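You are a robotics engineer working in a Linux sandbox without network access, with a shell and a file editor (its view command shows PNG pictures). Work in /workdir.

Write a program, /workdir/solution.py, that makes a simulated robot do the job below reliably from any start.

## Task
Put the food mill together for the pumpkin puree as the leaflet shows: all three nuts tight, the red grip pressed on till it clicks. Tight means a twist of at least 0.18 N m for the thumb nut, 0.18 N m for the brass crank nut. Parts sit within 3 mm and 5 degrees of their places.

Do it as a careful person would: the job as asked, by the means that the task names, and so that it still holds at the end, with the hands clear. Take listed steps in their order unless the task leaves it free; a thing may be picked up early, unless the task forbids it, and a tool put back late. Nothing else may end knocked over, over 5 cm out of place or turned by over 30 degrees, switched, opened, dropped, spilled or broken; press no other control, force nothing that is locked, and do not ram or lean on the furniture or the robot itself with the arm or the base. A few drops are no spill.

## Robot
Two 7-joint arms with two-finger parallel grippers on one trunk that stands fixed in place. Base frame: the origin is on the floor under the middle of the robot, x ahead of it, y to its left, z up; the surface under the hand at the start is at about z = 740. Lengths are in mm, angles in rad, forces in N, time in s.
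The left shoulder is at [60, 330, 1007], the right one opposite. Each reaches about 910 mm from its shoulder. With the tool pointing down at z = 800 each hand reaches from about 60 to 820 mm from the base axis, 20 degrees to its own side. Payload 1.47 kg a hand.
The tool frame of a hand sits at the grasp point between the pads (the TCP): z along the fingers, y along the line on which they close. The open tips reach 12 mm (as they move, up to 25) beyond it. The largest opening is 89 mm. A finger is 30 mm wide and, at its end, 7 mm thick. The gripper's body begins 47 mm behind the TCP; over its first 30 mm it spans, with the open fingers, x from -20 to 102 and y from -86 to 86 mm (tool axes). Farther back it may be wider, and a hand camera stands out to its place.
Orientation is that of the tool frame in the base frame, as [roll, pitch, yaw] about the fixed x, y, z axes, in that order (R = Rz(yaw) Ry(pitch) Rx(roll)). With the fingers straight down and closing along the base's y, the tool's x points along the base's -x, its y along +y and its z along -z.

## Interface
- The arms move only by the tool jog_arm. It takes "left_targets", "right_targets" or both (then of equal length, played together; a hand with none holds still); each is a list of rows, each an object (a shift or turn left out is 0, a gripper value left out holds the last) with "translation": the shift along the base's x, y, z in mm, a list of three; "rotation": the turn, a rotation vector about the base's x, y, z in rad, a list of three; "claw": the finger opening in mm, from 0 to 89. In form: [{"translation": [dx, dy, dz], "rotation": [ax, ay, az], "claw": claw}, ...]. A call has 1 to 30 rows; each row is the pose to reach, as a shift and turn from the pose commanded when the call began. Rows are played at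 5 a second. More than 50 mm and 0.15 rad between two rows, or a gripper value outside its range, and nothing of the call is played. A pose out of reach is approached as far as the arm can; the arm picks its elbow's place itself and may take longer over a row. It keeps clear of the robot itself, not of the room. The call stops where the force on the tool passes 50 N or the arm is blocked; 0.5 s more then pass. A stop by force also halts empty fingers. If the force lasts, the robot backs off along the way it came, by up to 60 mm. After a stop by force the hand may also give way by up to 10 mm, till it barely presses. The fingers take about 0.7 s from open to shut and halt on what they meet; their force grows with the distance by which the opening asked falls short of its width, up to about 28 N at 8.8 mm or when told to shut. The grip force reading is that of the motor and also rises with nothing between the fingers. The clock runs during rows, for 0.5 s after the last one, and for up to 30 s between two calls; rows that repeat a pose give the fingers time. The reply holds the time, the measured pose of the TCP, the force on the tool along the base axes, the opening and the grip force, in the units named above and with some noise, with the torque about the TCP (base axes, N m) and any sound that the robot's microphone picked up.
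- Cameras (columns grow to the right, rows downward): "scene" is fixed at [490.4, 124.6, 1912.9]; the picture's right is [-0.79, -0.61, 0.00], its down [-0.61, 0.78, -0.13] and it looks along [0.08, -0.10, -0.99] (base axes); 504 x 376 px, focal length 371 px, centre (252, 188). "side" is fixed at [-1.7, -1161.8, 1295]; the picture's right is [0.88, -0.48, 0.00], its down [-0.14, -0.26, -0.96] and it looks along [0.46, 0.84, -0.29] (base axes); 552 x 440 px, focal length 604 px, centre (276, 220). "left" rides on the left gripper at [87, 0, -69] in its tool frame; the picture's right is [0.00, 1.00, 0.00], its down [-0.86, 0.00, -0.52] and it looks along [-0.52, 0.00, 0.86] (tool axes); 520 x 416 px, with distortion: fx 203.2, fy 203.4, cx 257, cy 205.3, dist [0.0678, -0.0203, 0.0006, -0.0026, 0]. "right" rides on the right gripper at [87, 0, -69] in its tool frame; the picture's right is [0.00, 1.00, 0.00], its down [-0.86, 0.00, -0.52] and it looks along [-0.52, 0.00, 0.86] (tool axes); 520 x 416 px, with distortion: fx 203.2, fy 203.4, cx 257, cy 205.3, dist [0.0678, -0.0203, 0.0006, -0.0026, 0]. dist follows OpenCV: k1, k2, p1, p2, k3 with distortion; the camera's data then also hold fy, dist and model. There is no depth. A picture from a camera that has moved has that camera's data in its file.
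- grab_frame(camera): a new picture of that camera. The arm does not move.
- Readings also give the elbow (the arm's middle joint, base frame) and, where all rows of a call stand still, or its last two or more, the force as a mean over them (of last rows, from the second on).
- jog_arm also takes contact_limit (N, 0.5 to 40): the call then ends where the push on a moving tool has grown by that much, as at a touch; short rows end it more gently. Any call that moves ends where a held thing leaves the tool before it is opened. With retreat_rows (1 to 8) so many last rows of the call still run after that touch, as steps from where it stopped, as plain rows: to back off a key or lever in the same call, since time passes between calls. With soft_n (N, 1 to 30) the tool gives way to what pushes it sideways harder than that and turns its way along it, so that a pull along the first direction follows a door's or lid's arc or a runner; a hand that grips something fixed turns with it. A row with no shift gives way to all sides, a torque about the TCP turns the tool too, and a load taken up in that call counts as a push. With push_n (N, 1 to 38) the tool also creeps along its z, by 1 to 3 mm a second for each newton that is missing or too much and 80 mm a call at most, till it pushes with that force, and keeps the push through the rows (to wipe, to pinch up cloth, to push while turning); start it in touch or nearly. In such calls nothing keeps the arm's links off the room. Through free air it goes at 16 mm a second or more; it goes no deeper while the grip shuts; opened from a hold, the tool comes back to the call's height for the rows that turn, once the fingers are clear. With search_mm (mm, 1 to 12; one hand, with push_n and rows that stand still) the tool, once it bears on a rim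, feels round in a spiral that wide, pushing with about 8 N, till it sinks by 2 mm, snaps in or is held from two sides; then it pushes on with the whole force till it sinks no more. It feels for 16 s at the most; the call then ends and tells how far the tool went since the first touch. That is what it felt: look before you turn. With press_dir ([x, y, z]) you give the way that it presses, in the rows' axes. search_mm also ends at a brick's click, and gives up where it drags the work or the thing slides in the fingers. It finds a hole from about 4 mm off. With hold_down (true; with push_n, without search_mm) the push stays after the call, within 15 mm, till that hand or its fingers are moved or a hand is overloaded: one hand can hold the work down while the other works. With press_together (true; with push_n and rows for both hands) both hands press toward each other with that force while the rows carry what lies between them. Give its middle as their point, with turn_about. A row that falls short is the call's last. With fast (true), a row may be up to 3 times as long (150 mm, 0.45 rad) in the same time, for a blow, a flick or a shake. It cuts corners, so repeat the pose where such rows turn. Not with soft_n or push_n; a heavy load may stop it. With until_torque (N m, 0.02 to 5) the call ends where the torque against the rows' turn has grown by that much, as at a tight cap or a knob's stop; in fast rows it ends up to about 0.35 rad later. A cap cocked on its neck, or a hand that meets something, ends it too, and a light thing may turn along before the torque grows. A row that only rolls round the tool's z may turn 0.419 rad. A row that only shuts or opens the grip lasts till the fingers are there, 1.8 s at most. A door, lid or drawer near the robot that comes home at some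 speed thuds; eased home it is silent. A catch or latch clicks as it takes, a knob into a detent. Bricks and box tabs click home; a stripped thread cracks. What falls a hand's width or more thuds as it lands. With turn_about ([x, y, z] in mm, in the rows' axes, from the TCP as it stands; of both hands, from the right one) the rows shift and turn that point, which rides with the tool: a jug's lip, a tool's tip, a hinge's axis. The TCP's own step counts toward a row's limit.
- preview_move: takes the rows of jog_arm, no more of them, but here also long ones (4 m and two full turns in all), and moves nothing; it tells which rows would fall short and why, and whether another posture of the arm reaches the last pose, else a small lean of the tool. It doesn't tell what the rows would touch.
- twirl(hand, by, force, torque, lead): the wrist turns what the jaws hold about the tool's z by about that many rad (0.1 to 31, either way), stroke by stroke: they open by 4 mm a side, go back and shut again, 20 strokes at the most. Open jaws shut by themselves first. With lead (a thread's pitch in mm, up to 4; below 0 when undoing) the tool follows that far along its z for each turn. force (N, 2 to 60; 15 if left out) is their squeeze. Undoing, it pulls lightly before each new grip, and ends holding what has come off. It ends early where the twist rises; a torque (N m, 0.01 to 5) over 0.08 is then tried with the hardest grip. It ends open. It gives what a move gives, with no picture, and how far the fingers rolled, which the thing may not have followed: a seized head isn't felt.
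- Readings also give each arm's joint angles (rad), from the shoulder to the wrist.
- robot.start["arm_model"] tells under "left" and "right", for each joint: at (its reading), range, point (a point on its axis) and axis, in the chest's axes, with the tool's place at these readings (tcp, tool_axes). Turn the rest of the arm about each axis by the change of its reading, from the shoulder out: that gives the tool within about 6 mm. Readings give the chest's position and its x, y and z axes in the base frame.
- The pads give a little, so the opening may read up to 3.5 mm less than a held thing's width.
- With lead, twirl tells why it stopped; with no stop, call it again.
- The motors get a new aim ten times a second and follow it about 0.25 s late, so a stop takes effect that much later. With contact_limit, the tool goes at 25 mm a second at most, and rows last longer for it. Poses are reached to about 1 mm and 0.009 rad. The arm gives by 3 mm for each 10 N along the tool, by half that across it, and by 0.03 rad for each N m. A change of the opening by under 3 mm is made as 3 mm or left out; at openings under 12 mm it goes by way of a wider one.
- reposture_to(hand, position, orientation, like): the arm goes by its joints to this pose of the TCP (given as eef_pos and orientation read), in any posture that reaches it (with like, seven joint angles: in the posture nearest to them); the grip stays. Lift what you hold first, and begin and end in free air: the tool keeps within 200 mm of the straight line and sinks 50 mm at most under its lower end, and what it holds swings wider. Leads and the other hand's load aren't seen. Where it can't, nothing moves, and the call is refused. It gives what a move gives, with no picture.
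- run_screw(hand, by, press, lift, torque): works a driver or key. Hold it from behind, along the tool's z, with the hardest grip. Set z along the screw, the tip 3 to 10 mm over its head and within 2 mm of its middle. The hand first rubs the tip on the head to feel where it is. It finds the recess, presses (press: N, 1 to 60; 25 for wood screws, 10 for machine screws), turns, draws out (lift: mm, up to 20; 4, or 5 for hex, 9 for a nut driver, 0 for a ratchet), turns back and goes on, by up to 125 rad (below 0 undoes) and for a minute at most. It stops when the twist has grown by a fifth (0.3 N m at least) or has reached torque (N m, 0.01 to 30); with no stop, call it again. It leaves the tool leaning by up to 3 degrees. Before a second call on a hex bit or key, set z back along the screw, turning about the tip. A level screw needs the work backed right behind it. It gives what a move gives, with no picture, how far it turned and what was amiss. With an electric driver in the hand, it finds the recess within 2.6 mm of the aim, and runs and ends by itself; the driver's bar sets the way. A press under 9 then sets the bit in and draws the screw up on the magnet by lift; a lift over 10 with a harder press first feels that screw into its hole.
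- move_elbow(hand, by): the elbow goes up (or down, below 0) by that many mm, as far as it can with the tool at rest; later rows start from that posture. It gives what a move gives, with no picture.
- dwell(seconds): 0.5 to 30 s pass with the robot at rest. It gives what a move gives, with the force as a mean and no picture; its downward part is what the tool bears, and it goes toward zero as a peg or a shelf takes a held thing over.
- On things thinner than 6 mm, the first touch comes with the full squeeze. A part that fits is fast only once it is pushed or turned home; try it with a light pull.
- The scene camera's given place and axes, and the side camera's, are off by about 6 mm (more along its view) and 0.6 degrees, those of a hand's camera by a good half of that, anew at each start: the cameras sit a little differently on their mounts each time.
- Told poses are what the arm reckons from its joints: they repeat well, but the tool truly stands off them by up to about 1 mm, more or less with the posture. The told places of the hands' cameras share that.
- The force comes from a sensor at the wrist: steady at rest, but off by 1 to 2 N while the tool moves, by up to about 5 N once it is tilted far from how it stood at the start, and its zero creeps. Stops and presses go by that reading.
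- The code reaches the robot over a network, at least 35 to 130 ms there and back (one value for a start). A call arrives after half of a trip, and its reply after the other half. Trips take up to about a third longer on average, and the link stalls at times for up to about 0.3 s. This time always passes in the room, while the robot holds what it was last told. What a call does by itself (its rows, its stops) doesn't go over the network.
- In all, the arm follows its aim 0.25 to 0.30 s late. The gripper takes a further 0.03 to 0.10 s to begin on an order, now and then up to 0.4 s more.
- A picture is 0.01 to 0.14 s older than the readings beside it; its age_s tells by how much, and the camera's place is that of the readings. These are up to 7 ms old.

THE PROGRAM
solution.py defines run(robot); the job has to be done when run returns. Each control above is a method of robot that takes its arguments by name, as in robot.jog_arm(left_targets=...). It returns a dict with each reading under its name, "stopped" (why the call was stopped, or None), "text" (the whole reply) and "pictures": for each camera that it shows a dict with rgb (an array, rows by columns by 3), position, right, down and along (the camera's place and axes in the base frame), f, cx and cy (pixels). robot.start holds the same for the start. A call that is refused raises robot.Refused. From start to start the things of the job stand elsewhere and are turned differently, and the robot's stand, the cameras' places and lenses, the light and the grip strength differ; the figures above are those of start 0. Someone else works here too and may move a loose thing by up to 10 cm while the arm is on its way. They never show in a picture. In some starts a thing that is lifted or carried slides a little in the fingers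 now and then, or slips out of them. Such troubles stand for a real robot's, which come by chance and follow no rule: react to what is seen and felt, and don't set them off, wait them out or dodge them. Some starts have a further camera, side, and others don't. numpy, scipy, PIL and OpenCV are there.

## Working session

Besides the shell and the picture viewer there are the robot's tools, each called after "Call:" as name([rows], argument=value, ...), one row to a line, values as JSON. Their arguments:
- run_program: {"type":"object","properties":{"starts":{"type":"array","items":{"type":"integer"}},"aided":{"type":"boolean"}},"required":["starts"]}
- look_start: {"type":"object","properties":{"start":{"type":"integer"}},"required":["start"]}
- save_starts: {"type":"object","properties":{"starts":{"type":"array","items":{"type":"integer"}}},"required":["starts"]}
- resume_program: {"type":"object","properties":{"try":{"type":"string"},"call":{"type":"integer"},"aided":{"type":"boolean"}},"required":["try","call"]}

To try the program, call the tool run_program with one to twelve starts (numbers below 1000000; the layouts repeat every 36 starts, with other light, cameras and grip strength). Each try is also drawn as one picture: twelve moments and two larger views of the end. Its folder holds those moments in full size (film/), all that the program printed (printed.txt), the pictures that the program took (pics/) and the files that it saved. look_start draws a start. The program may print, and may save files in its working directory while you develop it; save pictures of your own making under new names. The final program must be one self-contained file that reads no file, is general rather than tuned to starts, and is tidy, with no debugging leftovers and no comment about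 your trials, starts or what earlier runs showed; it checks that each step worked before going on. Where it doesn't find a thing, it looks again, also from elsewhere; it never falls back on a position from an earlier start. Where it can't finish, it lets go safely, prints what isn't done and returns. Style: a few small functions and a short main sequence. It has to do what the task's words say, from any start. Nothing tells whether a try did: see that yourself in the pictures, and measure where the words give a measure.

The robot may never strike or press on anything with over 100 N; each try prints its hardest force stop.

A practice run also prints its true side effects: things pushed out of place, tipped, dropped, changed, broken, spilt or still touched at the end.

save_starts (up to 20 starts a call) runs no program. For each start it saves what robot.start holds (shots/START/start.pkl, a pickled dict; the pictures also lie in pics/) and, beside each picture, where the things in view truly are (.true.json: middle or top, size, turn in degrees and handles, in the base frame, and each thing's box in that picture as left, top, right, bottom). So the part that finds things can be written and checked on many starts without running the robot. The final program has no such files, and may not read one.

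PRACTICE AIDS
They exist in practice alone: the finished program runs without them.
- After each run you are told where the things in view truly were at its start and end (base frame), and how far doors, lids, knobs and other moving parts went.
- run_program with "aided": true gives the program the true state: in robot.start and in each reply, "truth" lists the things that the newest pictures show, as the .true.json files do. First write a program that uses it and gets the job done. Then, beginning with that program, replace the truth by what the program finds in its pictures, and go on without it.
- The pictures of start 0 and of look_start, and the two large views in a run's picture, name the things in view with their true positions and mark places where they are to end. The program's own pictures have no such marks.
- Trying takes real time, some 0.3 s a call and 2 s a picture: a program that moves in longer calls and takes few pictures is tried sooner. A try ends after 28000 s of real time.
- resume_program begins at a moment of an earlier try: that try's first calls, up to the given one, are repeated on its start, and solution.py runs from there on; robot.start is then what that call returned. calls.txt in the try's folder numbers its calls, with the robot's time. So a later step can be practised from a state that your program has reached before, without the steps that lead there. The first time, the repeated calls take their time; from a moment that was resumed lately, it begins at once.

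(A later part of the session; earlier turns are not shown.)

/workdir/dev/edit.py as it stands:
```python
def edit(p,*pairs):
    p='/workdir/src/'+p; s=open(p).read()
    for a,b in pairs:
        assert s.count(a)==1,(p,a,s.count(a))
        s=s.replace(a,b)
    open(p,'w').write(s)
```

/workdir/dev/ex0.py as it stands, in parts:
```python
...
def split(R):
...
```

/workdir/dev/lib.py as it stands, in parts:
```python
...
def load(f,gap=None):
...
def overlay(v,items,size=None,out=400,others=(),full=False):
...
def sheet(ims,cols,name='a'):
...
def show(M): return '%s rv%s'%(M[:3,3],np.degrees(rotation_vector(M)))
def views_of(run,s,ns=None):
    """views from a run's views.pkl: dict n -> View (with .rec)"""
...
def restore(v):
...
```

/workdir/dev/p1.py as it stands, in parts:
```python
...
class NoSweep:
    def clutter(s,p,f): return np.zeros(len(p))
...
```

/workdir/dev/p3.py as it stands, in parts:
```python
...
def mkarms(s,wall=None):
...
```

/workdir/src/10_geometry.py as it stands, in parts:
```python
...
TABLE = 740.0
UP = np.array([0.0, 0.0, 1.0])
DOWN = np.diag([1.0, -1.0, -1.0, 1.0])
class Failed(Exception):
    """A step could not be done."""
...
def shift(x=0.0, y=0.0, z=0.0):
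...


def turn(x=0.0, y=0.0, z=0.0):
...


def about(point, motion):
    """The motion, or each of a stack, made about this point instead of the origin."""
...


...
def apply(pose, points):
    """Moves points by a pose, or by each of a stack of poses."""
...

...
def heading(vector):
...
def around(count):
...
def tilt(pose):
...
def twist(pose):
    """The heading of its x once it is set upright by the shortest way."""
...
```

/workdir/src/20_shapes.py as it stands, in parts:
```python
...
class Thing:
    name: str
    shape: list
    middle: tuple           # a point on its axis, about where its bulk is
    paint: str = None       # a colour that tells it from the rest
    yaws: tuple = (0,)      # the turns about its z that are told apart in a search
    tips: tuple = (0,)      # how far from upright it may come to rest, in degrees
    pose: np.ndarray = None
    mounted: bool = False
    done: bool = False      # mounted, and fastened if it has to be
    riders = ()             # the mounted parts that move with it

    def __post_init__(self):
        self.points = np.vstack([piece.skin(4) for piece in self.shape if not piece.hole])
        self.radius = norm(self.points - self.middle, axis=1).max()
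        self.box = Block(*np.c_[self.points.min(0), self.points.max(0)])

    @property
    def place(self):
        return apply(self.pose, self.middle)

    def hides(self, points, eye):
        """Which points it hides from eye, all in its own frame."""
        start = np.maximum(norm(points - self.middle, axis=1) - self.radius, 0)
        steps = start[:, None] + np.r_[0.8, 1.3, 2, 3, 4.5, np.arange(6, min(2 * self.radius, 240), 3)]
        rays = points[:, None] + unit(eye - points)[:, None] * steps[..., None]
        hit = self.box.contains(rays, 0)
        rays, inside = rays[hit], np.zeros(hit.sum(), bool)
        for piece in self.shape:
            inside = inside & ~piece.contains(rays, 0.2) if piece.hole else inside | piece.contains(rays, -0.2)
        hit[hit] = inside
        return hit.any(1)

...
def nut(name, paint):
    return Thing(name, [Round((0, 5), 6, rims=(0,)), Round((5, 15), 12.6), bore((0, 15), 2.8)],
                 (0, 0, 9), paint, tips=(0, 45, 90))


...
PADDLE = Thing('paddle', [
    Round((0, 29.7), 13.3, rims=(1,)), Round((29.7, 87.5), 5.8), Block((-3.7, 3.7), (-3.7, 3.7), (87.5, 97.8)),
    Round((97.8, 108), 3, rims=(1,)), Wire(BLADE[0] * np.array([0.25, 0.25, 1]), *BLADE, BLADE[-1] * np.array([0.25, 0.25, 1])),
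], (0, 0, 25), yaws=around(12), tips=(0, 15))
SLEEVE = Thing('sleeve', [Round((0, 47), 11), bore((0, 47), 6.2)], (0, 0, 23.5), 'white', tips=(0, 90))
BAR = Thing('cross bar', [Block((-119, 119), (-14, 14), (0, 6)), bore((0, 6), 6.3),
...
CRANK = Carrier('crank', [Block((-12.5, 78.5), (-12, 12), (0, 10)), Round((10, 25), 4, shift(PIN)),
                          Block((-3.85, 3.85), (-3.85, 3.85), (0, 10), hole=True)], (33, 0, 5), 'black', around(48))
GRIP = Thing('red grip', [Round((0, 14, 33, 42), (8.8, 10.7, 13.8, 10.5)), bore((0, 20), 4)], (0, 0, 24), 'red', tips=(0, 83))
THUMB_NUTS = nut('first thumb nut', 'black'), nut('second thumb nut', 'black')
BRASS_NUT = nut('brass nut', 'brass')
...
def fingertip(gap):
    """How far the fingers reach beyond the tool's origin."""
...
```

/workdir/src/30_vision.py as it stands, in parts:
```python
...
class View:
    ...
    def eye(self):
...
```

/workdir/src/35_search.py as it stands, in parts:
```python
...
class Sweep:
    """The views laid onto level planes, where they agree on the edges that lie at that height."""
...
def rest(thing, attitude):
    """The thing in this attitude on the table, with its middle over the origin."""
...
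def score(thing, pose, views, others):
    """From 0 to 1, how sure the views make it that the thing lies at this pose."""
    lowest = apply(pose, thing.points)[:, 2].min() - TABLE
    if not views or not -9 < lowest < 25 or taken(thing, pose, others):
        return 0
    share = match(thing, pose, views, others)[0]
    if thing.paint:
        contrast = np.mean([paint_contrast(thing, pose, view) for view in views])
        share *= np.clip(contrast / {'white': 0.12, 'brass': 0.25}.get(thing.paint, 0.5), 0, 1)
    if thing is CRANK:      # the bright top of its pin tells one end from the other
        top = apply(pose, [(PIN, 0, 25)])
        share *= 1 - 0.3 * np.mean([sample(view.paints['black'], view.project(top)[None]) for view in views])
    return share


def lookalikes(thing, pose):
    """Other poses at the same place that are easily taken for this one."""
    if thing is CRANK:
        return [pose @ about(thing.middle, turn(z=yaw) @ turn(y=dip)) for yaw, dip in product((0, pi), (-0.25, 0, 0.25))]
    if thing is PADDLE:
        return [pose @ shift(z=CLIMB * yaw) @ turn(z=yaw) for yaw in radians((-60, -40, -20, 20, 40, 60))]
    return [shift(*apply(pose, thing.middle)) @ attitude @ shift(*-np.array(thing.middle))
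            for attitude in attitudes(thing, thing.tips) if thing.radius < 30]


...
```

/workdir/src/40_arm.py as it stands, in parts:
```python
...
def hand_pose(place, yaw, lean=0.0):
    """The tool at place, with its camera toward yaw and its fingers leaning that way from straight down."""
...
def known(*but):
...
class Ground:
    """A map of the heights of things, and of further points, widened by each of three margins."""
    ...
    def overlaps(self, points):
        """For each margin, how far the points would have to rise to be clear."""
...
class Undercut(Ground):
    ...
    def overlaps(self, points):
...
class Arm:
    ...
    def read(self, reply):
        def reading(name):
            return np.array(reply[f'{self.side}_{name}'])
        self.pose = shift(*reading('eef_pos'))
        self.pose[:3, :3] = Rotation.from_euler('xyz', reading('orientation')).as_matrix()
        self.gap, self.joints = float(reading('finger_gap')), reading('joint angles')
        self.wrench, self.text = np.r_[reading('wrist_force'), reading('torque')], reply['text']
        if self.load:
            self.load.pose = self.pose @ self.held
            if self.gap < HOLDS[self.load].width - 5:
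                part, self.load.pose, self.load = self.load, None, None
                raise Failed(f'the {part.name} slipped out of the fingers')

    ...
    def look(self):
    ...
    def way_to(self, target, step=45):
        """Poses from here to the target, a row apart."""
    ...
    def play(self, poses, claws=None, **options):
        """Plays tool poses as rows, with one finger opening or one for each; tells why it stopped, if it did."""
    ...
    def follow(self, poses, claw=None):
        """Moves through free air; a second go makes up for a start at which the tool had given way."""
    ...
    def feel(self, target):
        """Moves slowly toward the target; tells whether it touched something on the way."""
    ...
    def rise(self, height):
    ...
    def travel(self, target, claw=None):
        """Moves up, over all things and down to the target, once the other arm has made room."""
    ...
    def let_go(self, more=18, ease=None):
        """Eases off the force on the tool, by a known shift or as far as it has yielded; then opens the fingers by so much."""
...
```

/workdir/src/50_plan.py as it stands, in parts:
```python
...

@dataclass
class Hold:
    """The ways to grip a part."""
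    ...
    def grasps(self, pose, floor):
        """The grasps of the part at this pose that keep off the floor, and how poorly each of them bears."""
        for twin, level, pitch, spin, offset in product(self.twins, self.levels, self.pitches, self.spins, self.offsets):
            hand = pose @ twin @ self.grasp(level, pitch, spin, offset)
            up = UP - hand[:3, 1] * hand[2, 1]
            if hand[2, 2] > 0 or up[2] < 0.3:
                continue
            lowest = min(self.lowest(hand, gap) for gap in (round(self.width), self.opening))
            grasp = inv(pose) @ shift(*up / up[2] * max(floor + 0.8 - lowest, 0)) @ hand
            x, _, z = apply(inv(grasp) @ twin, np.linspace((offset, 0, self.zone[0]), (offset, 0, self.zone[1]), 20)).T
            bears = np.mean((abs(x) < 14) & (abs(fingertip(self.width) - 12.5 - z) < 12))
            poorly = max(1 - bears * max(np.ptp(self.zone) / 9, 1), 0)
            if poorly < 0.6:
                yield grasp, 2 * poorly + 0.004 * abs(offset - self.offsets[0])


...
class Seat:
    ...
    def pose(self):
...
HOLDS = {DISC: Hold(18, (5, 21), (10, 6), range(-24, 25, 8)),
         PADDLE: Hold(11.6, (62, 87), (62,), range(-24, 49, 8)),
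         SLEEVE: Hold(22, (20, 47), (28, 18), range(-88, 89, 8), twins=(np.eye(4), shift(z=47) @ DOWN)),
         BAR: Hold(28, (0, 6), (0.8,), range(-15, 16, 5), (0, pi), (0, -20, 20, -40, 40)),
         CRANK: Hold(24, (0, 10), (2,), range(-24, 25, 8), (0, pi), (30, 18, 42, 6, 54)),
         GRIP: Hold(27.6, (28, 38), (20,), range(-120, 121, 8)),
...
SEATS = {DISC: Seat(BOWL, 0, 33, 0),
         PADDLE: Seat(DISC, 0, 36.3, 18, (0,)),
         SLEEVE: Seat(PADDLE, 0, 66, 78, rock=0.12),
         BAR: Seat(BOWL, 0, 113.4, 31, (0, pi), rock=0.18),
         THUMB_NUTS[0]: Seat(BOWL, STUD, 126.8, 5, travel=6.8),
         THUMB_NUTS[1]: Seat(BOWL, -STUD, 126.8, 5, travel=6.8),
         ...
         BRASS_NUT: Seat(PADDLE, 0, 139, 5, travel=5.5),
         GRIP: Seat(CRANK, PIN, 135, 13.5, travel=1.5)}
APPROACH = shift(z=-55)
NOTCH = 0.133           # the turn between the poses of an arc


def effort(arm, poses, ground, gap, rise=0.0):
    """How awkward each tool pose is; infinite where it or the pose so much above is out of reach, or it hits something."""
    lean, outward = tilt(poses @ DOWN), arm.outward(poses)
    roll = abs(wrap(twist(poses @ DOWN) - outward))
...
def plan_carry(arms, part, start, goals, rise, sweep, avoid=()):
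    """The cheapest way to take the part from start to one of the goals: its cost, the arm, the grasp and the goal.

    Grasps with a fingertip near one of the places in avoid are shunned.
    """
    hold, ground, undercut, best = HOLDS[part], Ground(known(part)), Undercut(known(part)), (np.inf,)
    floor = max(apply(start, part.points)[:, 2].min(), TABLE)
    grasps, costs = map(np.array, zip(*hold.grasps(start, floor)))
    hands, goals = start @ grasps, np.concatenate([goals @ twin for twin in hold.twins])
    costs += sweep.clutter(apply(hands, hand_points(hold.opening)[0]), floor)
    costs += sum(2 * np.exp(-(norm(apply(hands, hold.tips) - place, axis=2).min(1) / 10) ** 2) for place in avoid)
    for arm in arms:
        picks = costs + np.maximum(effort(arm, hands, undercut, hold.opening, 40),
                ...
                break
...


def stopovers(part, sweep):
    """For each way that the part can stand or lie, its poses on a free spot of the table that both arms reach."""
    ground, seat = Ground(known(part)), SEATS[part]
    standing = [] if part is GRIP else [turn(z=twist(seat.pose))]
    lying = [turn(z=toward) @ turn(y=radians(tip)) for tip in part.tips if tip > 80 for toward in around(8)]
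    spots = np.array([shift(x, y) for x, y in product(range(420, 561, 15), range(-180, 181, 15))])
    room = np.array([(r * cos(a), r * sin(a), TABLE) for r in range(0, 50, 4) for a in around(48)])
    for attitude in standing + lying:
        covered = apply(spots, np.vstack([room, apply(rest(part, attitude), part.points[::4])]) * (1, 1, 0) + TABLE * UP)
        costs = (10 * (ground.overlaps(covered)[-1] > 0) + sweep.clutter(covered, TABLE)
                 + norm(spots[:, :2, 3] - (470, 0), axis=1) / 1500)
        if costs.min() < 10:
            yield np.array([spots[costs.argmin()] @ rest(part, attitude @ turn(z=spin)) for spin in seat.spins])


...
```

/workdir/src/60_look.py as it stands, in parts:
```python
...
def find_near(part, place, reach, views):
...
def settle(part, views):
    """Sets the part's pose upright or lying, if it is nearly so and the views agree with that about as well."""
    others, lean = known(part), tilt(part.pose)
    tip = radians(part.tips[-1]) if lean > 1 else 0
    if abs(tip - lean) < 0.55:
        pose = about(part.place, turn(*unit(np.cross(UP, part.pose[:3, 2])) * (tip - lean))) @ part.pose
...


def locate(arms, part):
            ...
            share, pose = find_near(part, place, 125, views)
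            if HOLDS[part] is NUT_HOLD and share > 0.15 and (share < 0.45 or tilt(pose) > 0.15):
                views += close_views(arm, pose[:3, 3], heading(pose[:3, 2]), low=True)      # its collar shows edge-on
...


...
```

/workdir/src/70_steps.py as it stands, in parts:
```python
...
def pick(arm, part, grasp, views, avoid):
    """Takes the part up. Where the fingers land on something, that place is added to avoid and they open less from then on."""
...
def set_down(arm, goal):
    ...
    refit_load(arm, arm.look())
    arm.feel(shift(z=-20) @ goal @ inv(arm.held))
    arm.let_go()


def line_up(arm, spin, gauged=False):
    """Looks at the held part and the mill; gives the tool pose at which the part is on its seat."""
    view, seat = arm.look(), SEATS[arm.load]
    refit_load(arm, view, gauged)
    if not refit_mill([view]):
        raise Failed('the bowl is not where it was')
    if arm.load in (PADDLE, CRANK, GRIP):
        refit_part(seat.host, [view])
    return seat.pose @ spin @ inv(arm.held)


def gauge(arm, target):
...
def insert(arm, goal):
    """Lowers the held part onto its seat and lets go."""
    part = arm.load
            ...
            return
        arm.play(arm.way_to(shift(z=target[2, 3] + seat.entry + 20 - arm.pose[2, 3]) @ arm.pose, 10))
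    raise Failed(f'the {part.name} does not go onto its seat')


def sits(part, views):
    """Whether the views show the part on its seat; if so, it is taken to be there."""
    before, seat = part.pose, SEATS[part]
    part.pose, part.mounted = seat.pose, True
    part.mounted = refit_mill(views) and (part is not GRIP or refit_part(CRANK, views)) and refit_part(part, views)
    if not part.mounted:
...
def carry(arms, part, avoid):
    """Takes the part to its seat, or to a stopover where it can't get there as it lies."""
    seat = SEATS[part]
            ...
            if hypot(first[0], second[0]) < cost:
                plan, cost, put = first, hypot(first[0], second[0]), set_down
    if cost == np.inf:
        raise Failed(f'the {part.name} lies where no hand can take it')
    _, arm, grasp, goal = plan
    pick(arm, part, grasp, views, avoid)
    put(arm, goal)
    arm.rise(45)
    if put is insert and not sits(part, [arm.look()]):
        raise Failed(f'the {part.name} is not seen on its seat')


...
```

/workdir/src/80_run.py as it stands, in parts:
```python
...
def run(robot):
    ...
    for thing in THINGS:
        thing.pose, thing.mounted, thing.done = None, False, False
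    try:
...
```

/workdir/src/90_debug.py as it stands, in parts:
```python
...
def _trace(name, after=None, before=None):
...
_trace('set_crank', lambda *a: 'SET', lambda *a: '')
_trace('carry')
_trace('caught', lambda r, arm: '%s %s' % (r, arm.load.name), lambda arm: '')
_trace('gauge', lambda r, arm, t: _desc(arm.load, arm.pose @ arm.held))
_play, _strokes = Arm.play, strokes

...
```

View /workdir/runs/030_start62/film.png

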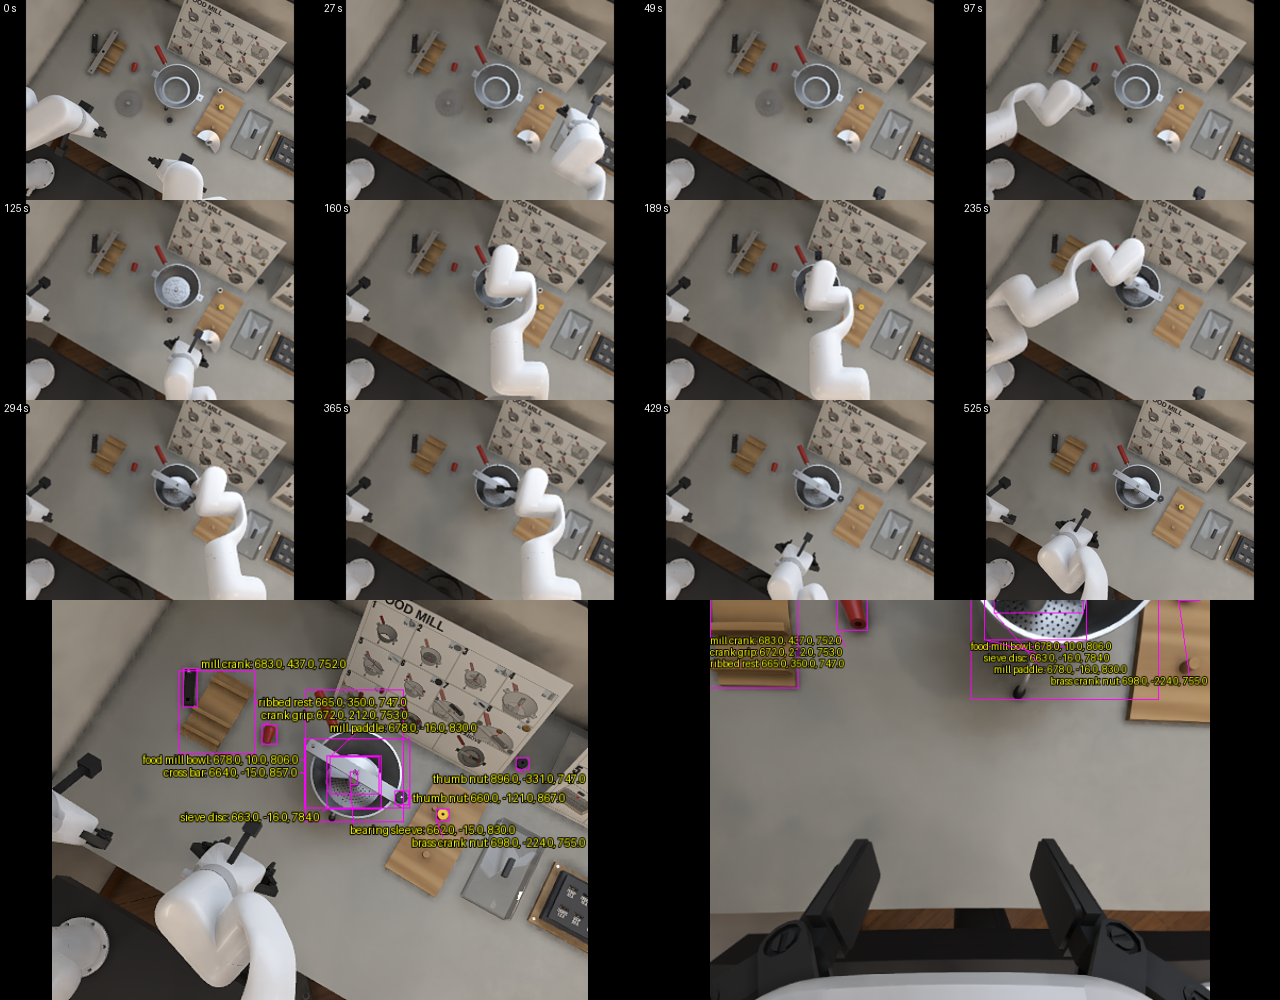

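```bash
cd /workdir; for f in $(grep -l "slipped out" runs/0*_start*/log.txt); do n=$(grep -n "slipped out" $f | head -1 | cut -d: -f1); echo "== $f"; sed -n "$((n-3)),${n}p" $f | cut -c1-130; tail -n +$n $f | grep -m1 "= settle" | cut -c1-150; done 2>/dev/null | head -120
```

```text
== runs/017_start23/log.txt
  94 t173 w344   > insert 
  95 t175 w346    . r 3  [ 463.7 -249.   878. ] [180.   -0.1   6.3] F [0.1, -0.1, 0.0] T [0.01, 0.01, 0.0] g 22.0 q [ 0.2 -0.1  0.
  96 t176 w348    . r rep  [ 551.  -169.7  919.3] [-179.6   -0.1   15.7] F [2.0, 1.9, 0.7] T [-0.26, 0.17, 0.0] g 0.0 q [0.3 0.2 0
  96 t176 w348    FAILED in insert the sleeve slipped out of the fingers
== runs/018_start23/log.txt
  48 t102 w330    = pick m0.58 gap 18.0 sieve disc [452.1 170.2 750.3] y-0.0 t0.0 ERR [-0.9  0.2  0.3] (y-100 t0)
  48 t102 w330    > insert 
  49 t104 w333     . l 4  [449.5 171.2 871.9] [179.9  -7.9 -15.1] F [-0.2, 0.2, 0.0] T [-0.03, -0.04, 0.01] g 0.0 q [ 0.4 -0.1  0.
  49 t104 w333     FAILED in insert the sieve disc slipped out of the fingers
== runs/018_start27/log.txt
 165 t339 w818    = pick m0.79 gap 27.9 cross bar [546.6 380.6 756.5] y-1.3 t0.0 ERR [ 0.6  0.6 -1.5] (y-1 t0)
 165 t339 w818    > insert 
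 166 t341 w821     . l 3  [547.2 380.  861.1] [-179.9   -0.1   -1.4] F [-0.6, -0.7, -0.1] T [0.08, -0.08, 0.0] g 0.0 q [-0.1  0.2 
 166 t341 w821     FAILED in insert the cross bar slipped out of the fingers
== runs/019_start38/log.txt
 488 t921 w2320    = pick m0.61 gap 25.2 brass nut [ 863.9 -289.2  747.5] y-2.0 t0.0 ERR [0.9 1.8 0.5] (y-74 t0)
 488 t921 w2320    > insert 
 489 t923 w2323     . r 5  [ 858.  -293.   903.8] [-180.   -23.9   28.3] F [1.0, 0.1, -0.7] T [0.01, 0.1, 0.04] g 0.0 q [-0.   1.1
 489 t923 w2323     FAILED in insert the brass nut slipped out of the fingers
== runs/019_start71/log.txt
 116 t211 w917    > insert 
 117 t212 w919     . l 3  [604.2 401.9 859.9] [-180.    -0.1   -8.7] F [-0.3, -0.1, -1.1] T [0.01, -0.08, 0.0] g 28.1 q [-0.1  0.4
 118 t214 w922     . l rep  [594.6 119.1 914.9] [179.5   0.1   0.6] F [-2.2, -6.1, 1.3] T [0.6, -0.21, -0.02] g 0.0 q [0.4 0.4 0. 
 118 t214 w922     FAILED in insert the cross bar slipped out of the fingers
== runs/024_start37/log.txt
  48 t99 w207    = pick m0.55 gap 18.1 sieve disc [474.2  79.3 750.5] y0.1 t0.0 ERR [ 0.2 -0.7  0.5] (y-88 t0)
  48 t99 w207    > insert 
  49 t101 w209     . l 5  [472.4  80.  910.3] [-179.7   -8.   -29.9] F [-0.3, -0.2, -0.1] T [0.02, -0.05, -0.01] g 0.0 q [ 0.6  0.
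  49 t101 w209     FAILED in insert the sieve disc slipped out of the fingers
== runs/029_start56/log.txt
  56 t104 w205     . r 5  [499.2  12.7 918.3] [-180.    -7.9   30.6] F [0.0, -0.2, -1.3] T [0.03, -0.01, -0.01] g 17.6 q [ 0.6  0.
  57 t104 w207     . r rep  [581.3 -49.5 922.4] [179.9  -7.7  23. ] F [0.0, 0.4, -1.3] T [-0.05, -0.03, 0.0] g 17.6 q [ 0.5  0.3 -
  58 t106 w209     . r rep  [ 663.5 -111.7  923.3] [-179.7   -8.    15.2] F [-0.3, -0.2, -0.5] T [0.02, -0.06, -0.01] g 0.0 q [ 0.
  58 t106 w209     FAILED in insert the sieve disc slipped out of the fingers
  71 t124 w240     = settle paddle [ 545.4 -371.8  799.4] y171.9 t0.0 ERR [ 0.4 -0.8 -2.6] (y171 t0)
== runs/030_start42/log.txt
 120 t218 w502    = pick m0.78 gap 28.1 cross bar [614.2 325.5 756.5] y0.3 t0.0 ERR [-0.8  0.5 -1.5] (y0 t0)
 120 t218 w502    > insert 
 121 t219 w506     . l 3  [574.4 325.4 860.8] [-180.    -0.1    0.6] F [0.1, -0.1, 0.4] T [0.03, 0.02, 0.0] g 0.0 q [ 0.   0.3 -0.
 121 t219 w506     FAILED in insert the cross bar slipped out of the fingers
 159 t279 w627     = settle cross bar [614.6 327.6 756.7] y4.1 t0.0 ERR [-1.4  0.6 -1.3] (y4 t0)
== runs/030_start47/log.txt
 438 t692 w1450    = pick m0.63 gap 24.0 crank [734.1 211.1 752.5] y-159.6 t0.0 ERR [0.1 0.1 0.5] (y-160 t0)
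 438 t692 w1450    > insert 
 439 t693 w1453     . l 4  [760.  220.6 865.6] [180.   -0.1  20. ] F [-0.3, 0.6, -0.5] T [-0.1, -0.04, 0.03] g 0.0 q [ 0.2  1.1  0
 439 t693 w1453     FAILED in insert the crank slipped out of the fingers
 481 t755 w1552     = settle crank [774.3 314.4 761.3] y84.2 t12.0 ERR [ 0.3  2.4 15.3] (y-96 t169)
== runs/030_start58/log.txt
 121 t220 w503    = pick m0.80 gap 28.2 cross bar [681.1 451.2 756.7] y161.2 t0.0 ERR [ 0.1 -0.8 -1.3] (y-19 t0)
 121 t220 w503    > insert 
 122 t222 w507     . l 3  [719.6 437.9 862.2] [-179.8   -0.2  -18.6] F [0.1, 0.1, 0.4] T [-0.03, 0.02, 0.0] g 0.0 q [-0.2  0.8 -0.
 122 t222 w507     FAILED in insert the cross bar slipped out of the fingers
 158 t282 w626     = settle cross bar [687.7 449.9 756.5] y163.2 t0.0 ERR [ 0.7 -1.1 -1.5] (y-17 t0)
== runs/030_start62/log.txt
  52 t105 w257     . l 5  [507.5 151.7 917.9] [-179.7   -7.8  -16.5] F [-0.3, 0.0, -1.0] T [0.01, -0.04, 0.0] g 17.9 q [ 0.4  0.  
  53 t108 w263     . l rep  [661.6  -9.5 940.3] [-179.7   -7.7  -29.4] F [-0.6, -0.1, -0.8] T [0.01, -0.08, 0.0] g 17.9 q [ 0.5  0
  54 t109 w265     . l 2  [661.4  -8.6 902.4] [-179.7   -8.   -29.4] F [-0.5, -0.2, 0.0] T [0.04, -0.07, 0.01] g 0.0 q [ 0.5  0.7 
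  54 t109 w265     FAILED in insert the sieve disc slipped out of the fingers
  67 t127 w300     = settle paddle [ 543.1 -248.7  799.7] y-115.3 t0.0 ERR [ 2.1  0.3 -2.3] (y-116 t0)
```

```bash
cd /workdir; export OMP_NUM_THREADS=1; grep -n "tips" src/*.py | grep -v fingertips | cut -c1-170; python3 - <<'E'
exec(open('dev/edit.py').read())
edit('20_shapes.py',
('''    tips: tuple = (0,)      # how far from upright it may come to rest, in degrees
''','''    rests: tuple = (0,)     # how far from upright it may have been put down, in degrees
    spills: tuple = ()      # and how far it may land after a fall
'''),
('''    done: bool = False      # mounted, and fastened if it has to be
''','''    done: bool = False      # mounted, and fastened if it has to be
    fallen: bool = False    # it may have had a fall
'''),
('''    def hides(self, points, eye):''','''    @property
    def tips(self):
        return self.rests + self.spills * self.fallen

    def hides(self, points, eye):'''),
("paint, tips=(0, 45, 90))","paint, rests=(0, 45, 90), spills=(180,))"),
("yaws=around(12), tips=(0, 15))","yaws=around(12), rests=(0, 15), spills=(115,))"),
("'white', tips=(0, 90))","'white', rests=(0, 90))"),
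("'red', tips=(0, 83))","'red', rests=(0, 83), spills=(180,))"))
edit('35_search.py',
("    if thing is CRANK:      # the bright top","    if thing is CRANK and tilt(pose) < 1:      # the bright top"),
('''        return [pose @ about(thing.middle, turn(z=yaw) @ turn(y=dip)) for yaw, dip in product((0, pi), (-0.25, 0, 0.25))]
''','''        return [pose @ about(thing.middle, turn(z=yaw) @ turn(y=dip) @ turn(x=roll))
                for yaw, dip, roll in product((0, pi), (-0.25, 0, 0.25), around(4 if thing.fallen else 1))]
'''))
edit('60_look.py',
("    tip = radians(part.tips[-1]) if lean > 1 else 0\n","    tip = min((radians(tip) for tip in part.tips if tip in (0, 83, 90, 180)), key=lambda tip: abs(tip - lean))\n"),
("(share < 0.45 or tilt(pose) > 0.15)","(share < 0.45 or tilt(pose) > 0.15 or part.fallen)"))
E
cat > dev/f1.py <<'E'
exec(open('/workdir/dev/lib.py').read())
V=views_of('030',47,range(440,486)); ns=sorted(V); print(ns)
restore(V[ns[-1]])
views=[V[n] for n in ns if n<=481][-2:]
CRANK.pose=None
for f in False,True:
    CRANK.fallen=f; t=time.time()
    s,p=find_near(CRANK,np.array([774,314,750.]),125,views); print(s,show(p),np.degrees(tilt(p)),apply(p,(33,0,12.5)),time.time()-t)
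print(views[-1].rec['truth']['mill crank'])
sheet([overlay(v,[(CRANK,p)]) for v in views],2)
E
python3 dev/f1.py
```

```text
src/20_shapes.py:100:    tips: tuple = (0,)      # how far from upright it may come to rest, in degrees
src/20_shapes.py:154:                 (0, 0, 9), paint, tips=(0, 45, 90))
src/20_shapes.py:174:], (0, 0, 25), yaws=around(12), tips=(0, 15))
src/20_shapes.py:175:SLEEVE = Thing('sleeve', [Round((0, 47), 11), bore((0, 47), 6.2)], (0, 0, 23.5), 'white', tips=(0, 90))
src/20_shapes.py:180:GRIP = Thing('red grip', [Round((0, 14, 33, 42), (8.8, 10.7, 13.8, 10.5)), bore((0, 20), 4)], (0, 0, 24), 'red', tips=(0, 83))
src/35_search.py:98:def attitudes(thing, tips):
src/35_search.py:99:    for tip, yaw in product(radians(tips), thing.yaws):
src/35_search.py:142:            for attitude in attitudes(thing, thing.tips) if thing.radius < 30]
src/35_search.py:152:    guesses = [pose for tip in thing.tips for pose in sweep.guesses(thing, tip, count, others, wrong)]
src/50_plan.py:19:    def tips(self):
src/50_plan.py:129:    costs += sum(2 * np.exp(-(norm(apply(hands, hold.tips) - place, axis=2).min(1) / 10) ** 2) for place in avoid)
src/50_plan.py:148:    lying = [turn(z=toward) @ turn(y=radians(tip)) for tip in part.tips if tip > 80 for toward in around(8)]
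src/60_look.py:102:    tip = radians(part.tips[-1]) if lean > 1 else 0
src/70_steps.py:7:    view, lean = arm.look(), 1e-4 if min(abs(tilt(part.pose) - radians(part.tips))) < 0.002 else 0.1
src/70_steps.py:15:        avoid.append(apply(pose @ grasp, hold.tips[0]))
[446, 448, 450, 452, 457, 459, 461, 463, 468, 470, 472, 474, 479, 481, 484]
0.3905350877656029 [772.04 279.84 750.66] rv[-12.88   2.54  83.88] 11.98161054868162 [774.33 314.4  757.4 ] 1.172196626663208
0.6388872734491936 [778.28 346.48 749.36] rv[ 115.47 -128.86   12.94] 169.2679141263021 [774.82 311.92 743.11] 2.2360613346099854
[{'name': 'mill crank', 'centre': [774.0, 312.0, 746.0], 'size': [91.0, 24.0, 25.0], 'yaw': -96.0, 'tilt': 169, 'foot_top_z': [725.0, 767.0]}]
```

View /workdir/v/a.png

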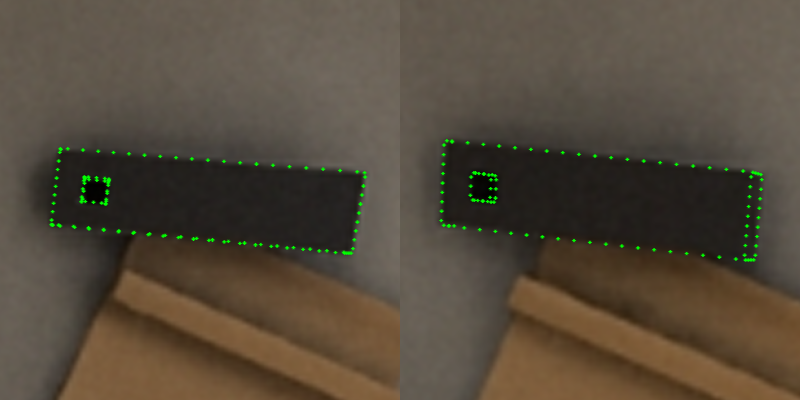

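```bash
cd /workdir; export OMP_NUM_THREADS=1; python3 - <<'E'
exec(open('dev/edit.py').read())
edit('60_look.py',
("    tip = min((radians(tip) for tip in part.tips if tip in (0, 83, 90, 180)), key=lambda tip: abs(tip - lean))\n",
 "    tip = min((tip for tip in radians(part.tips) if abs(sin(2 * tip)) < 0.3), key=lambda tip: abs(tip - lean))\n"),
("Sets the part's pose upright or lying,","Sets the part's pose upright, lying or overturned,"))
edit('50_plan.py',
('''        for twin, level, pitch, spin, offset in product(self.twins, self.levels, self.pitches, self.spins, self.offsets):
''','''        sides = self.twins + (shift(z=sum(self.zone)) @ DOWN,) * int(tilt(pose) > OVERTURNED)
        for twin, level, pitch, spin, offset in product(sides, self.levels, self.pitches, self.spins, self.offsets):
'''),
('''@dataclass
class Hold:''','''APPROACH = shift(z=-55)
OVERTURNED = 1.85       # a part that is tilted more has to be righted
NOTCH = 0.133           # the turn between the poses of an arc


@dataclass
class Hold:'''),
('''travel=1.5)}
APPROACH = shift(z=-55)
NOTCH = 0.133           # the turn between the poses of an arc
''','''travel=1.5)}
'''),
("PADDLE: Hold(11.6, (62, 87), (62,), range(-24, 49, 8)),","PADDLE: Hold(11.6, (62, 87), (62,), range(-24, 105, 8)),"),
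('''    grasps, costs = map(np.array, zip(*hold.grasps(start, floor)))
''','''    options = list(hold.grasps(start, floor))
    if not options:
        return best
    grasps, costs = map(np.array, zip(*options))
'''),
('''def stopovers(part, sweep):
    """For each way that the part can stand or lie, its poses on a free spot of the table that both arms reach."""
    ground, seat = Ground(known(part)), SEATS[part]
    standing = [] if part is GRIP else [turn(z=twist(seat.pose))]
    lying = [turn(z=toward) @ turn(y=radians(tip)) for tip in part.tips if tip > 80 for toward in around(8)]
    spots = np.array([shift(x, y) for x, y in product(range(420, 561, 15), range(-180, 181, 15))])
    room = np.array([(r * cos(a), r * sin(a), TABLE) for r in range(0, 50, 4) for a in around(48)])
    for attitude in standing + lying:
        covered = apply(spots, np.vstack([room, apply(rest(part, attitude), part.points[::4])]) * (1, 1, 0) + TABLE * UP)
        costs = (10 * (ground.overlaps(covered)[-1] > 0) + sweep.clutter(covered, TABLE)
                 + norm(spots[:, :2, 3] - (470, 0), axis=1) / 1500)
        if costs.min() < 10:
            yield np.array([spots[costs.argmin()] @ rest(part, attitude @ turn(z=spin)) for spin in seat.spins])
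''','''def free_spot(part, attitude, sweep):
    """The shift to where, within reach of both arms, the table has most room for the part in this attitude."""
    spots = np.array([shift(x, y) for x, y in product(range(420, 561, 15), range(-180, 181, 15))])
    room = np.array([(r * cos(a), r * sin(a), TABLE) for r in range(0, 50, 4) for a in around(48)])
    covered = apply(spots, np.vstack([room, apply(rest(part, attitude), part.points[::4])]) * (1, 1, 0) + TABLE * UP)
    costs = (10 * (Ground(known(part)).overlaps(covered)[-1] > 0) + sweep.clutter(covered, TABLE)
             + norm(spots[:, :2, 3] - (470, 0), axis=1) / 1500)
    return spots[costs.argmin()]


def stopovers(part, sweep):
    """For each way that the part can stand or lie, its poses on a free spot."""
    standing = [] if part is GRIP else [turn(z=twist(SEATS[part].pose))]
    lying = [turn(z=toward) @ turn(y=radians(tip)) for tip in part.rests if tip > 80 for toward in around(8)]
    for attitude in standing + lying:
        yield free_spot(part, attitude, sweep) @ np.array([rest(part, attitude @ turn(z=spin)) for spin in SEATS[part].spins])


def plan_righting(arms, part, sweep, spot, avoid):
    """The carry to the spot that turns an overturned part as far up as one grasp allows; it topples on from there."""
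    for tip in radians(range(0, 113, 8)):
        if tilt(part.pose) - tip < 1.9:
            stops = spot @ np.array([rest(part, turn(z=toward) @ turn(y=tip) @ turn(z=spin))
                                     for toward, spin in product(around(12), HOLDS[part].spins)])
            plan = plan_carry(arms, part, part.pose, stops, 40, sweep, avoid)
            if plan[0] < 9:
                return plan
    return np.inf,


def plan_drag(arms, part, sweep):
    """The best way to draw the part back with shut fingertips on its top: the cost, the arm and the tool's two poses."""
    points, ground, plans = apply(part.pose, part.points), Ground(known(part)), []
    top = shift(*part.place[:2], points[:, 2].max())
    for arm, yaw in product(arms, around(24)):
        back = shift(-50 * cos(yaw), -50 * sin(yaw))
        hands = np.array([top @ turn(z=yaw) @ hand_pose((4, 0, 0), 0, lean) @ shift(15, 0, -fingertip(0))
                          for lean in radians(range(8, 65, 8))])
        costs = (np.maximum(effort(arm, hands, ground, 0, 30), effort(arm, back @ hands, ground, 0, 30))
                 + sweep.clutter(apply(back, points), TABLE) + 5 * (ground.overlaps(apply(back, points))[0] > 0))
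        plans += [(cost, arm, hand, back @ hand) for cost, hand in zip(costs, hands)]
    return min(plans, key=lambda plan: plan[0])
'''))
edit('70_steps.py',
('''    arm.feel(shift(z=-20) @ goal @ inv(arm.held))
    arm.let_go()
''','''    arm.feel(shift(z=-20) @ goal @ inv(arm.held))
    arm.let_go()
    arm.follow(arm.way_to(arm.pose @ APPROACH, 15))


def drag(arms, part, sweep):
    """Draws the part out of a spot where the open fingers have no room."""
    cost, arm, start, end = plan_drag(arms, part, sweep)
    if cost == np.inf:
        raise Failed(f'the {part.name} lies where no hand can reach it')
    arm.travel(shift(z=15) @ start, 0)
    arm.feel(shift(z=-8) @ start)
    arm.play(arm.way_to(shift(*(end - start)[:3, 3]) @ arm.pose, 4), push_n=4, press_dir=[0, 0, -1])
    arm.rise(30)
'''),
('''    """Lowers the held part onto its seat and lets go."""''','''    """Lowers the held part onto its seat, lets go and checks that it sits there."""'''),
('''            arm.let_go()
            return
        arm.play(arm.way_to(shift(z=target[2, 3] + seat.entry + 20 - arm.pose[2, 3]) @ arm.pose, 10))
    raise Failed(f'the {part.name} does not go onto its seat')
''','''            break
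        arm.play(arm.way_to(shift(z=target[2, 3] + seat.entry + 20 - arm.pose[2, 3]) @ arm.pose, 10))
    else:
        raise Failed(f'the {part.name} does not go onto its seat')
    arm.let_go()
    arm.rise(45)
    if not sits(part, [arm.look()]):
        raise Failed(f'the {part.name} is not seen on its seat')
'''),
('''    """Takes the part to its seat, or to a stopover where it can't get there as it lies."""''','''    """Takes the part to its seat or, where it can't get there as it lies, a step toward that."""'''),
('''                plan, cost, put = first, hypot(first[0], second[0]), set_down
    if cost == np.inf:
        raise Failed(f'the {part.name} lies where no hand can take it')
    _, arm, grasp, goal = plan
    pick(arm, part, grasp, views, avoid)
    put(arm, goal)
    arm.rise(45)
    if put is insert and not sits(part, [arm.look()]):
        raise Failed(f'the {part.name} is not seen on its seat')
''','''                plan, cost, put = first, hypot(first[0], second[0]), set_down
        if cost == np.inf and tilt(part.pose) > OVERTURNED:
            plan, put = plan_righting(arms, part, sweep, free_spot(part, np.eye(4), middle), avoid), set_down
    if plan[0] == np.inf:
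        drag(arms, part, sweep)
    else:
        _, arm, grasp, goal = plan
        pick(arm, part, grasp, views, avoid)
        put(arm, goal)
'''))
edit('40_arm.py',
('''                part, self.load.pose, self.load = self.load, None, None
''','''                part, self.load = self.load, None
                part.pose, part.fallen = None, True
'''))
edit('80_run.py',("thing.pose, thing.mounted, thing.done = None, False, False","thing.pose, thing.mounted, thing.done, thing.fallen = None, False, False, False"))
edit('90_debug.py',("_trace('carry')","_trace('carry')\n_trace('drag', None, lambda *a: '')\n_trace('plan_drag', lambda r, *a: '%.2f %s lean %.0f yaw %.0f' % (r[0], r[1].side, np.degrees(tilt(r[2] @ DOWN)), np.degrees(twist(r[2] @ DOWN))))\n_trace('plan_righting', lambda r, *a: len(r) > 1 and 'tilt %.0f' % np.degrees(tilt(r[3])))"))
E
cat > dev/f2.py <<'E'
exec(open('/workdir/dev/p3.py').read().split("if __name__")[0])
def d(plan,part):
    if len(plan)<2: return 'none'
    return '%.2f %s lean %.0f>%.0f x-z %.2f>%.2f tilt %.0f toward %.0f'%(plan[0],plan[1].side,*[np.degrees(tilt(p@plan[2]@DOWN)) for p in (part.pose,plan[3])],*[(p@plan[2])[2,0] for p in (part.pose,plan[3])],np.degrees(tilt(plan[3])),np.degrees(heading(plan[3][:3,2])))
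V=views_of('030',62,range(255,266)); ns=sorted(V); restore(V[ns[-1]]); arms=mkarms(62,596)
part=THUMB_NUTS[1]; part.pose=shift(897.3,-330.3,740)
sweep=Sweep([V[n] for n in ns],(part.place[:2]-90,part.place[:2]+90),known())
t=time.time(); c,a,s,e=plan_drag(arms,part,sweep); print(c,a.side,np.degrees([tilt(s@DOWN),twist(s@DOWN)]),s[:3,3],e[:3,3],time.time()-t)
part.pose=shift(*(e-s)[:3,3])@part.pose
print(d(plan_carry(arms,part,part.pose,np.array([SEATS[part].pose@turn(z=a) for a in around(24)]),30,sweep),part))
V=views_of('030',47,[479,481]); restore(V[481]); arms=mkarms(47,596)
sweep=Sweep(list(V.values()),((500,100),(900,500)),known())
for part,tip,yaws in (CRANK,169,range(0,360,60)),(BRASS_NUT,180,[0]),(GRIP,180,[0]),(PADDLE,115,range(0,360,90)):
  for xy in (774,312),(520,300):
    for yaw in yaws:
        old=part.pose; m=part.mounted; part.mounted=False
        part.pose=shift(*xy)@rest(part,turn(z=radians(yaw))@turn(y=radians(tip)))
        t=time.time(); print(part.name,xy,yaw,d(plan_righting(arms,part,sweep,shift(460,-100),[]),part),'%.0fs'%(time.time()-t)); part.pose=old; part.mounted=m
E
python3 dev/f2.py
```

```text
2.54501517331 right [56. 15.] [ 890.03 -332.25  780.87] [ 841.73 -345.19  780.87] 0.13297677040100098
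1.48 right lean 24>24 x-z 0.41>0.41 tilt 0 toward 0
crank (774, 312) 0 4.07 left lean 3>68 x-z 0.05>0.93 tilt 104 toward 30 1s
crank (774, 312) 60 5.26 left lean 27>68 x-z -0.45>0.93 tilt 96 toward 30 1s
crank (774, 312) 120 4.38 left lean 5>68 x-z -0.09>0.93 tilt 96 toward 30 1s
crank (774, 312) 180 4.39 left lean 5>52 x-z 0.09>-0.79 tilt 112 toward 0 1s
crank (774, 312) 240 4.36 left lean 5>68 x-z -0.09>0.93 tilt 96 toward 30 1s
crank (774, 312) 300 5.25 left lean 27>68 x-z -0.45>0.93 tilt 96 toward 30 1s
crank (520, 300) 0 3.70 left lean 5>68 x-z -0.09>0.93 tilt 96 toward 30 1s
crank (520, 300) 60 3.72 left lean 5>68 x-z -0.09>0.93 tilt 96 toward 30 1s
crank (520, 300) 120 3.81 left lean 5>68 x-z -0.09>0.93 tilt 96 toward 30 1s
crank (520, 300) 180 4.56 left lean 27>68 x-z -0.45>0.93 tilt 96 toward 30 1s
crank (520, 300) 240 3.79 left lean 5>68 x-z -0.09>0.93 tilt 96 toward 30 1s
crank (520, 300) 300 3.72 left lean 5>68 x-z -0.09>0.93 tilt 96 toward 30 1s
brass nut (774, 312) 0 4.22 left lean 60>24 x-z 0.87>-0.41 tilt 96 toward 0 4s
brass nut (520, 300) 0 4.19 left lean 56>28 x-z 0.83>-0.47 tilt 96 toward 0 7s
red grip (774, 312) 0 3.85 left lean 56>28 x-z 0.83>-0.47 tilt 96 toward 0 2s
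red grip (520, 300) 0 3.68 left lean 56>28 x-z 0.83>-0.47 tilt 96 toward 0 3s
paddle (774, 312) 0 3.76 left lean 41>69 x-z 0.66>0.90 tilt 88 toward -90 2s
paddle (774, 312) 90 4.30 left lean 31>73 x-z -0.45>0.95 tilt 16 toward 0 0s
paddle (774, 312) 180 4.29 left lean 39>60 x-z 0.63>-0.87 tilt 16 toward 0 0s
paddle (774, 312) 270 4.85 left lean 42>60 x-z 0.62>-0.87 tilt 16 toward 0 0s
paddle (520, 300) 0 3.76 left lean 27>73 x-z -0.45>0.95 tilt 16 toward 0 0s
paddle (520, 300) 90 3.75 left lean 27>73 x-z -0.45>0.95 tilt 16 toward 0 1s
paddle (520, 300) 180 3.80 left lean 39>60 x-z 0.63>-0.87 tilt 16 toward 0 0s
paddle (520, 300) 270 3.77 left lean 27>73 x-z -0.45>0.95 tilt 16 toward 0 1s
```

```bash
cd /workdir; export OMP_NUM_THREADS=1; python3 - <<'E'
exec(open('dev/edit.py').read())
edit('50_plan.py',("CRANK: Hold(24, (0, 10), (2,), range(-24, 25, 8),","CRANK: Hold(24, (0, 10), (2,), range(-64, 65, 8),"),
("for tip in radians(range(0, 113, 8)):","for tip in radians(range(0, 113, 4)):"))
E
python3 dev/f2.py; cat dev/p1.py
```

```text
2.54501517331 right [56. 15.] [ 890.03 -332.25  780.87] [ 841.73 -345.19  780.87] 0.09285426139831543
1.48 right lean 24>24 x-z 0.41>0.41 tilt 0 toward 0
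crank (774, 312) 0 6.10 left lean 67>48 x-z 0.92>-0.74 tilt 76 toward 0 1s
crank (774, 312) 60 5.89 left lean 27>72 x-z -0.45>0.95 tilt 92 toward 30 1s
crank (774, 312) 120 4.81 left lean 45>36 x-z 0.71>-0.59 tilt 88 toward 0 1s
crank (774, 312) 180 4.55 left lean 53>48 x-z 0.80>-0.74 tilt 68 toward 0 0s
crank (774, 312) 240 5.51 left lean 45>52 x-z 0.71>-0.79 tilt 72 toward 30 0s
crank (774, 312) 300 5.89 left lean 27>72 x-z -0.45>0.95 tilt 92 toward 30 1s
crank (520, 300) 0 8.78 left lean 67>36 x-z 0.92>-0.59 tilt 88 toward 0 1s
crank (520, 300) 60 6.73 left lean 67>48 x-z 0.92>-0.74 tilt 76 toward 0 0s
crank (520, 300) 120 4.77 left lean 45>44 x-z 0.71>-0.69 tilt 80 toward 0 1s
crank (520, 300) 180 5.71 left lean 53>48 x-z 0.80>-0.74 tilt 68 toward 0 0s
crank (520, 300) 240 4.39 left lean 53>48 x-z 0.80>-0.74 tilt 68 toward 0 0s
crank (520, 300) 300 4.78 left lean 53>48 x-z 0.80>-0.74 tilt 68 toward 0 0s
brass nut (774, 312) 0 4.45 left lean 60>28 x-z 0.87>-0.47 tilt 92 toward 0 6s
brass nut (520, 300) 0 4.69 left lean 60>28 x-z 0.87>-0.47 tilt 92 toward 0 9s
red grip (774, 312) 0 4.12 left lean 60>28 x-z 0.87>-0.47 tilt 92 toward 0 3s
red grip (520, 300) 0 4.05 left lean 60>28 x-z 0.87>-0.47 tilt 92 toward 0 5s
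paddle (774, 312) 0 4.52 left lean 41>72 x-z 0.66>0.95 tilt 84 toward 60 3s
paddle (774, 312) 90 5.14 left lean 31>76 x-z -0.45>0.97 tilt 12 toward 30 0s
paddle (774, 312) 180 4.29 left lean 39>60 x-z 0.63>-0.87 tilt 16 toward 0 1s
paddle (774, 312) 270 6.47 left lean 31>76 x-z -0.45>0.97 tilt 12 toward 30 0s
paddle (520, 300) 0 4.63 left lean 27>76 x-z -0.45>0.97 tilt 12 toward 30 0s
paddle (520, 300) 90 4.62 left lean 27>76 x-z -0.45>0.97 tilt 12 toward 30 1s
paddle (520, 300) 180 3.80 left lean 39>60 x-z 0.63>-0.87 tilt 16 toward 0 1s
paddle (520, 300) 270 4.63 left lean 27>76 x-z -0.45>0.97 tilt 12 toward 30 1s
exec(open('/workdir/dev/lib.py').read())
exec(open('/workdir/dev/t6.py').read().split("def prep")[0].split('\n',1)[1])
class R: pass
class NoSweep:
    def clutter(s,p,f): return np.zeros(len(p))
def setup(s,rng):
    r=R(); r.start=pickle.load(open(f'/workdir/shots/{s}/start.pkl','rb')); arms=[Arm(r,'left'),Arm(r,'right')]
    arms[0].other,arms[1].other=arms[::-1]
    T=things(s); BOWL.pose=true_bowl(s); used=[]
    for a in arms: a.wall=BOWL.pose[1,3]+600
    for t in PARTS:
        x=[x for x in T if x['name']==NM[t.name] and x not in used][0]; used.append(x)
        A=turn(z=radians(x['yaw'])) if x['tilt']<3 else turn(z=rng.uniform(0,7))@turn(y=radians(x['tilt']))@turn(z=rng.uniform(0,7))
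        M=shift(*x['centre'])@A@shift(*-np.array(CEN.get(t.name,(0,0,7.5))))
        t.pose=shift(z=max(0,740-apply(M,t.points)[:,2].min()))@M
    y0=BOWL.pose[1,3]+25; LEAFLETS[0].pose=shift(BOWL.pose[0,3]+160 if s!=35 else 775,y0); LEAFLETS[1].pose=shift(BOWL.pose[0,3]+168 if s!=35 else 783,y0-625)
    return arms
def desc(c,part):
    if len(c)<2: return 'NONE'
    q,arm,g,goal=c
    return '%s%.1f(%d>%d)'%(arm.side[0].upper(),q,np.degrees(tilt(part.pose@g@DOWN)),np.degrees(tilt(goal@g@DOWN)))
if __name__=='__main__':
  for s in map(int,sys.argv[1:]):
    arms=setup(s,np.random.default_rng(s)); t0=time.time(); o=[]
    for t in (DISC,PADDLE,SLEEVE,BAR,*THUMB_NUTS,CRANK,BRASS_NUT,GRIP):
        se=SEATS[t]; goals=np.array([se.pose@turn(z=a) for a in se.spins]); d=t.name.split()[-1][:3]+' '
        for k in range(4):
            c=plan_carry(arms,t,t.pose,goals,se.entry+25,NoSweep()); d+=desc(c,t); cost=c[0]; best=None
            if cost>4:
                for stops in stopovers(t,NoSweep()):
                    f=plan_carry(arms,t,t.pose,stops,40,NoSweep()); g=plan_carry(arms,t,stops[0],goals,se.entry+25,NoSweep())
                    if hypot(f[0],g[0])<cost: cost,best=hypot(f[0],g[0]),f
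            if cost==np.inf: d+='!!!!!'
            if best is None:
                if len(c)>1: d+='f%.1f'%c[1].fold((c[3]@c[2])[None])[0] if c[1].fold((c[3]@c[2])[None])[0]>0.6 else ''
                break
            d+='/via%d,%d '%(np.degrees(tilt(best[3])),np.degrees(heading(best[3][:3,2])))+desc(best,t)+' '
            t.pose=best[3]
        t.pose=se.pose
        if 'nut' in t.name:
            t.pose=se.home
        if 0:
            w,arc,a=max(((*turning_arc(a,t,Ground(known(t))),a) for a in arms),key=lambda x:x[0]); d+=' arc%s%d/%d'%(a.side[0],len(arc),np.degrees(tilt(arc[0]@DOWN))+.5)
            t.pose=se.home
        if t is BRASS_NUT:
            p=plan_steadying(arms); d+=' hold %s lean%d az%d arc%d/%d'%(p[0].side[0],np.degrees(tilt(CRANK.pose@p[1]@DOWN))+.5,np.degrees(heading((CRANK.pose@p[1])[:3,2])),len(p[2]),np.degrees(tilt(p[2][0]@DOWN))+.5) if p else ' NOHOLD'
        if '/via' in d or 'hold' in d or 'HOLD' in d or cost>2.5 or t is GRIP: o.append(d)
    print(s,' | '.join(o),'%.0fs'%(time.time()-t0),flush=True)
```

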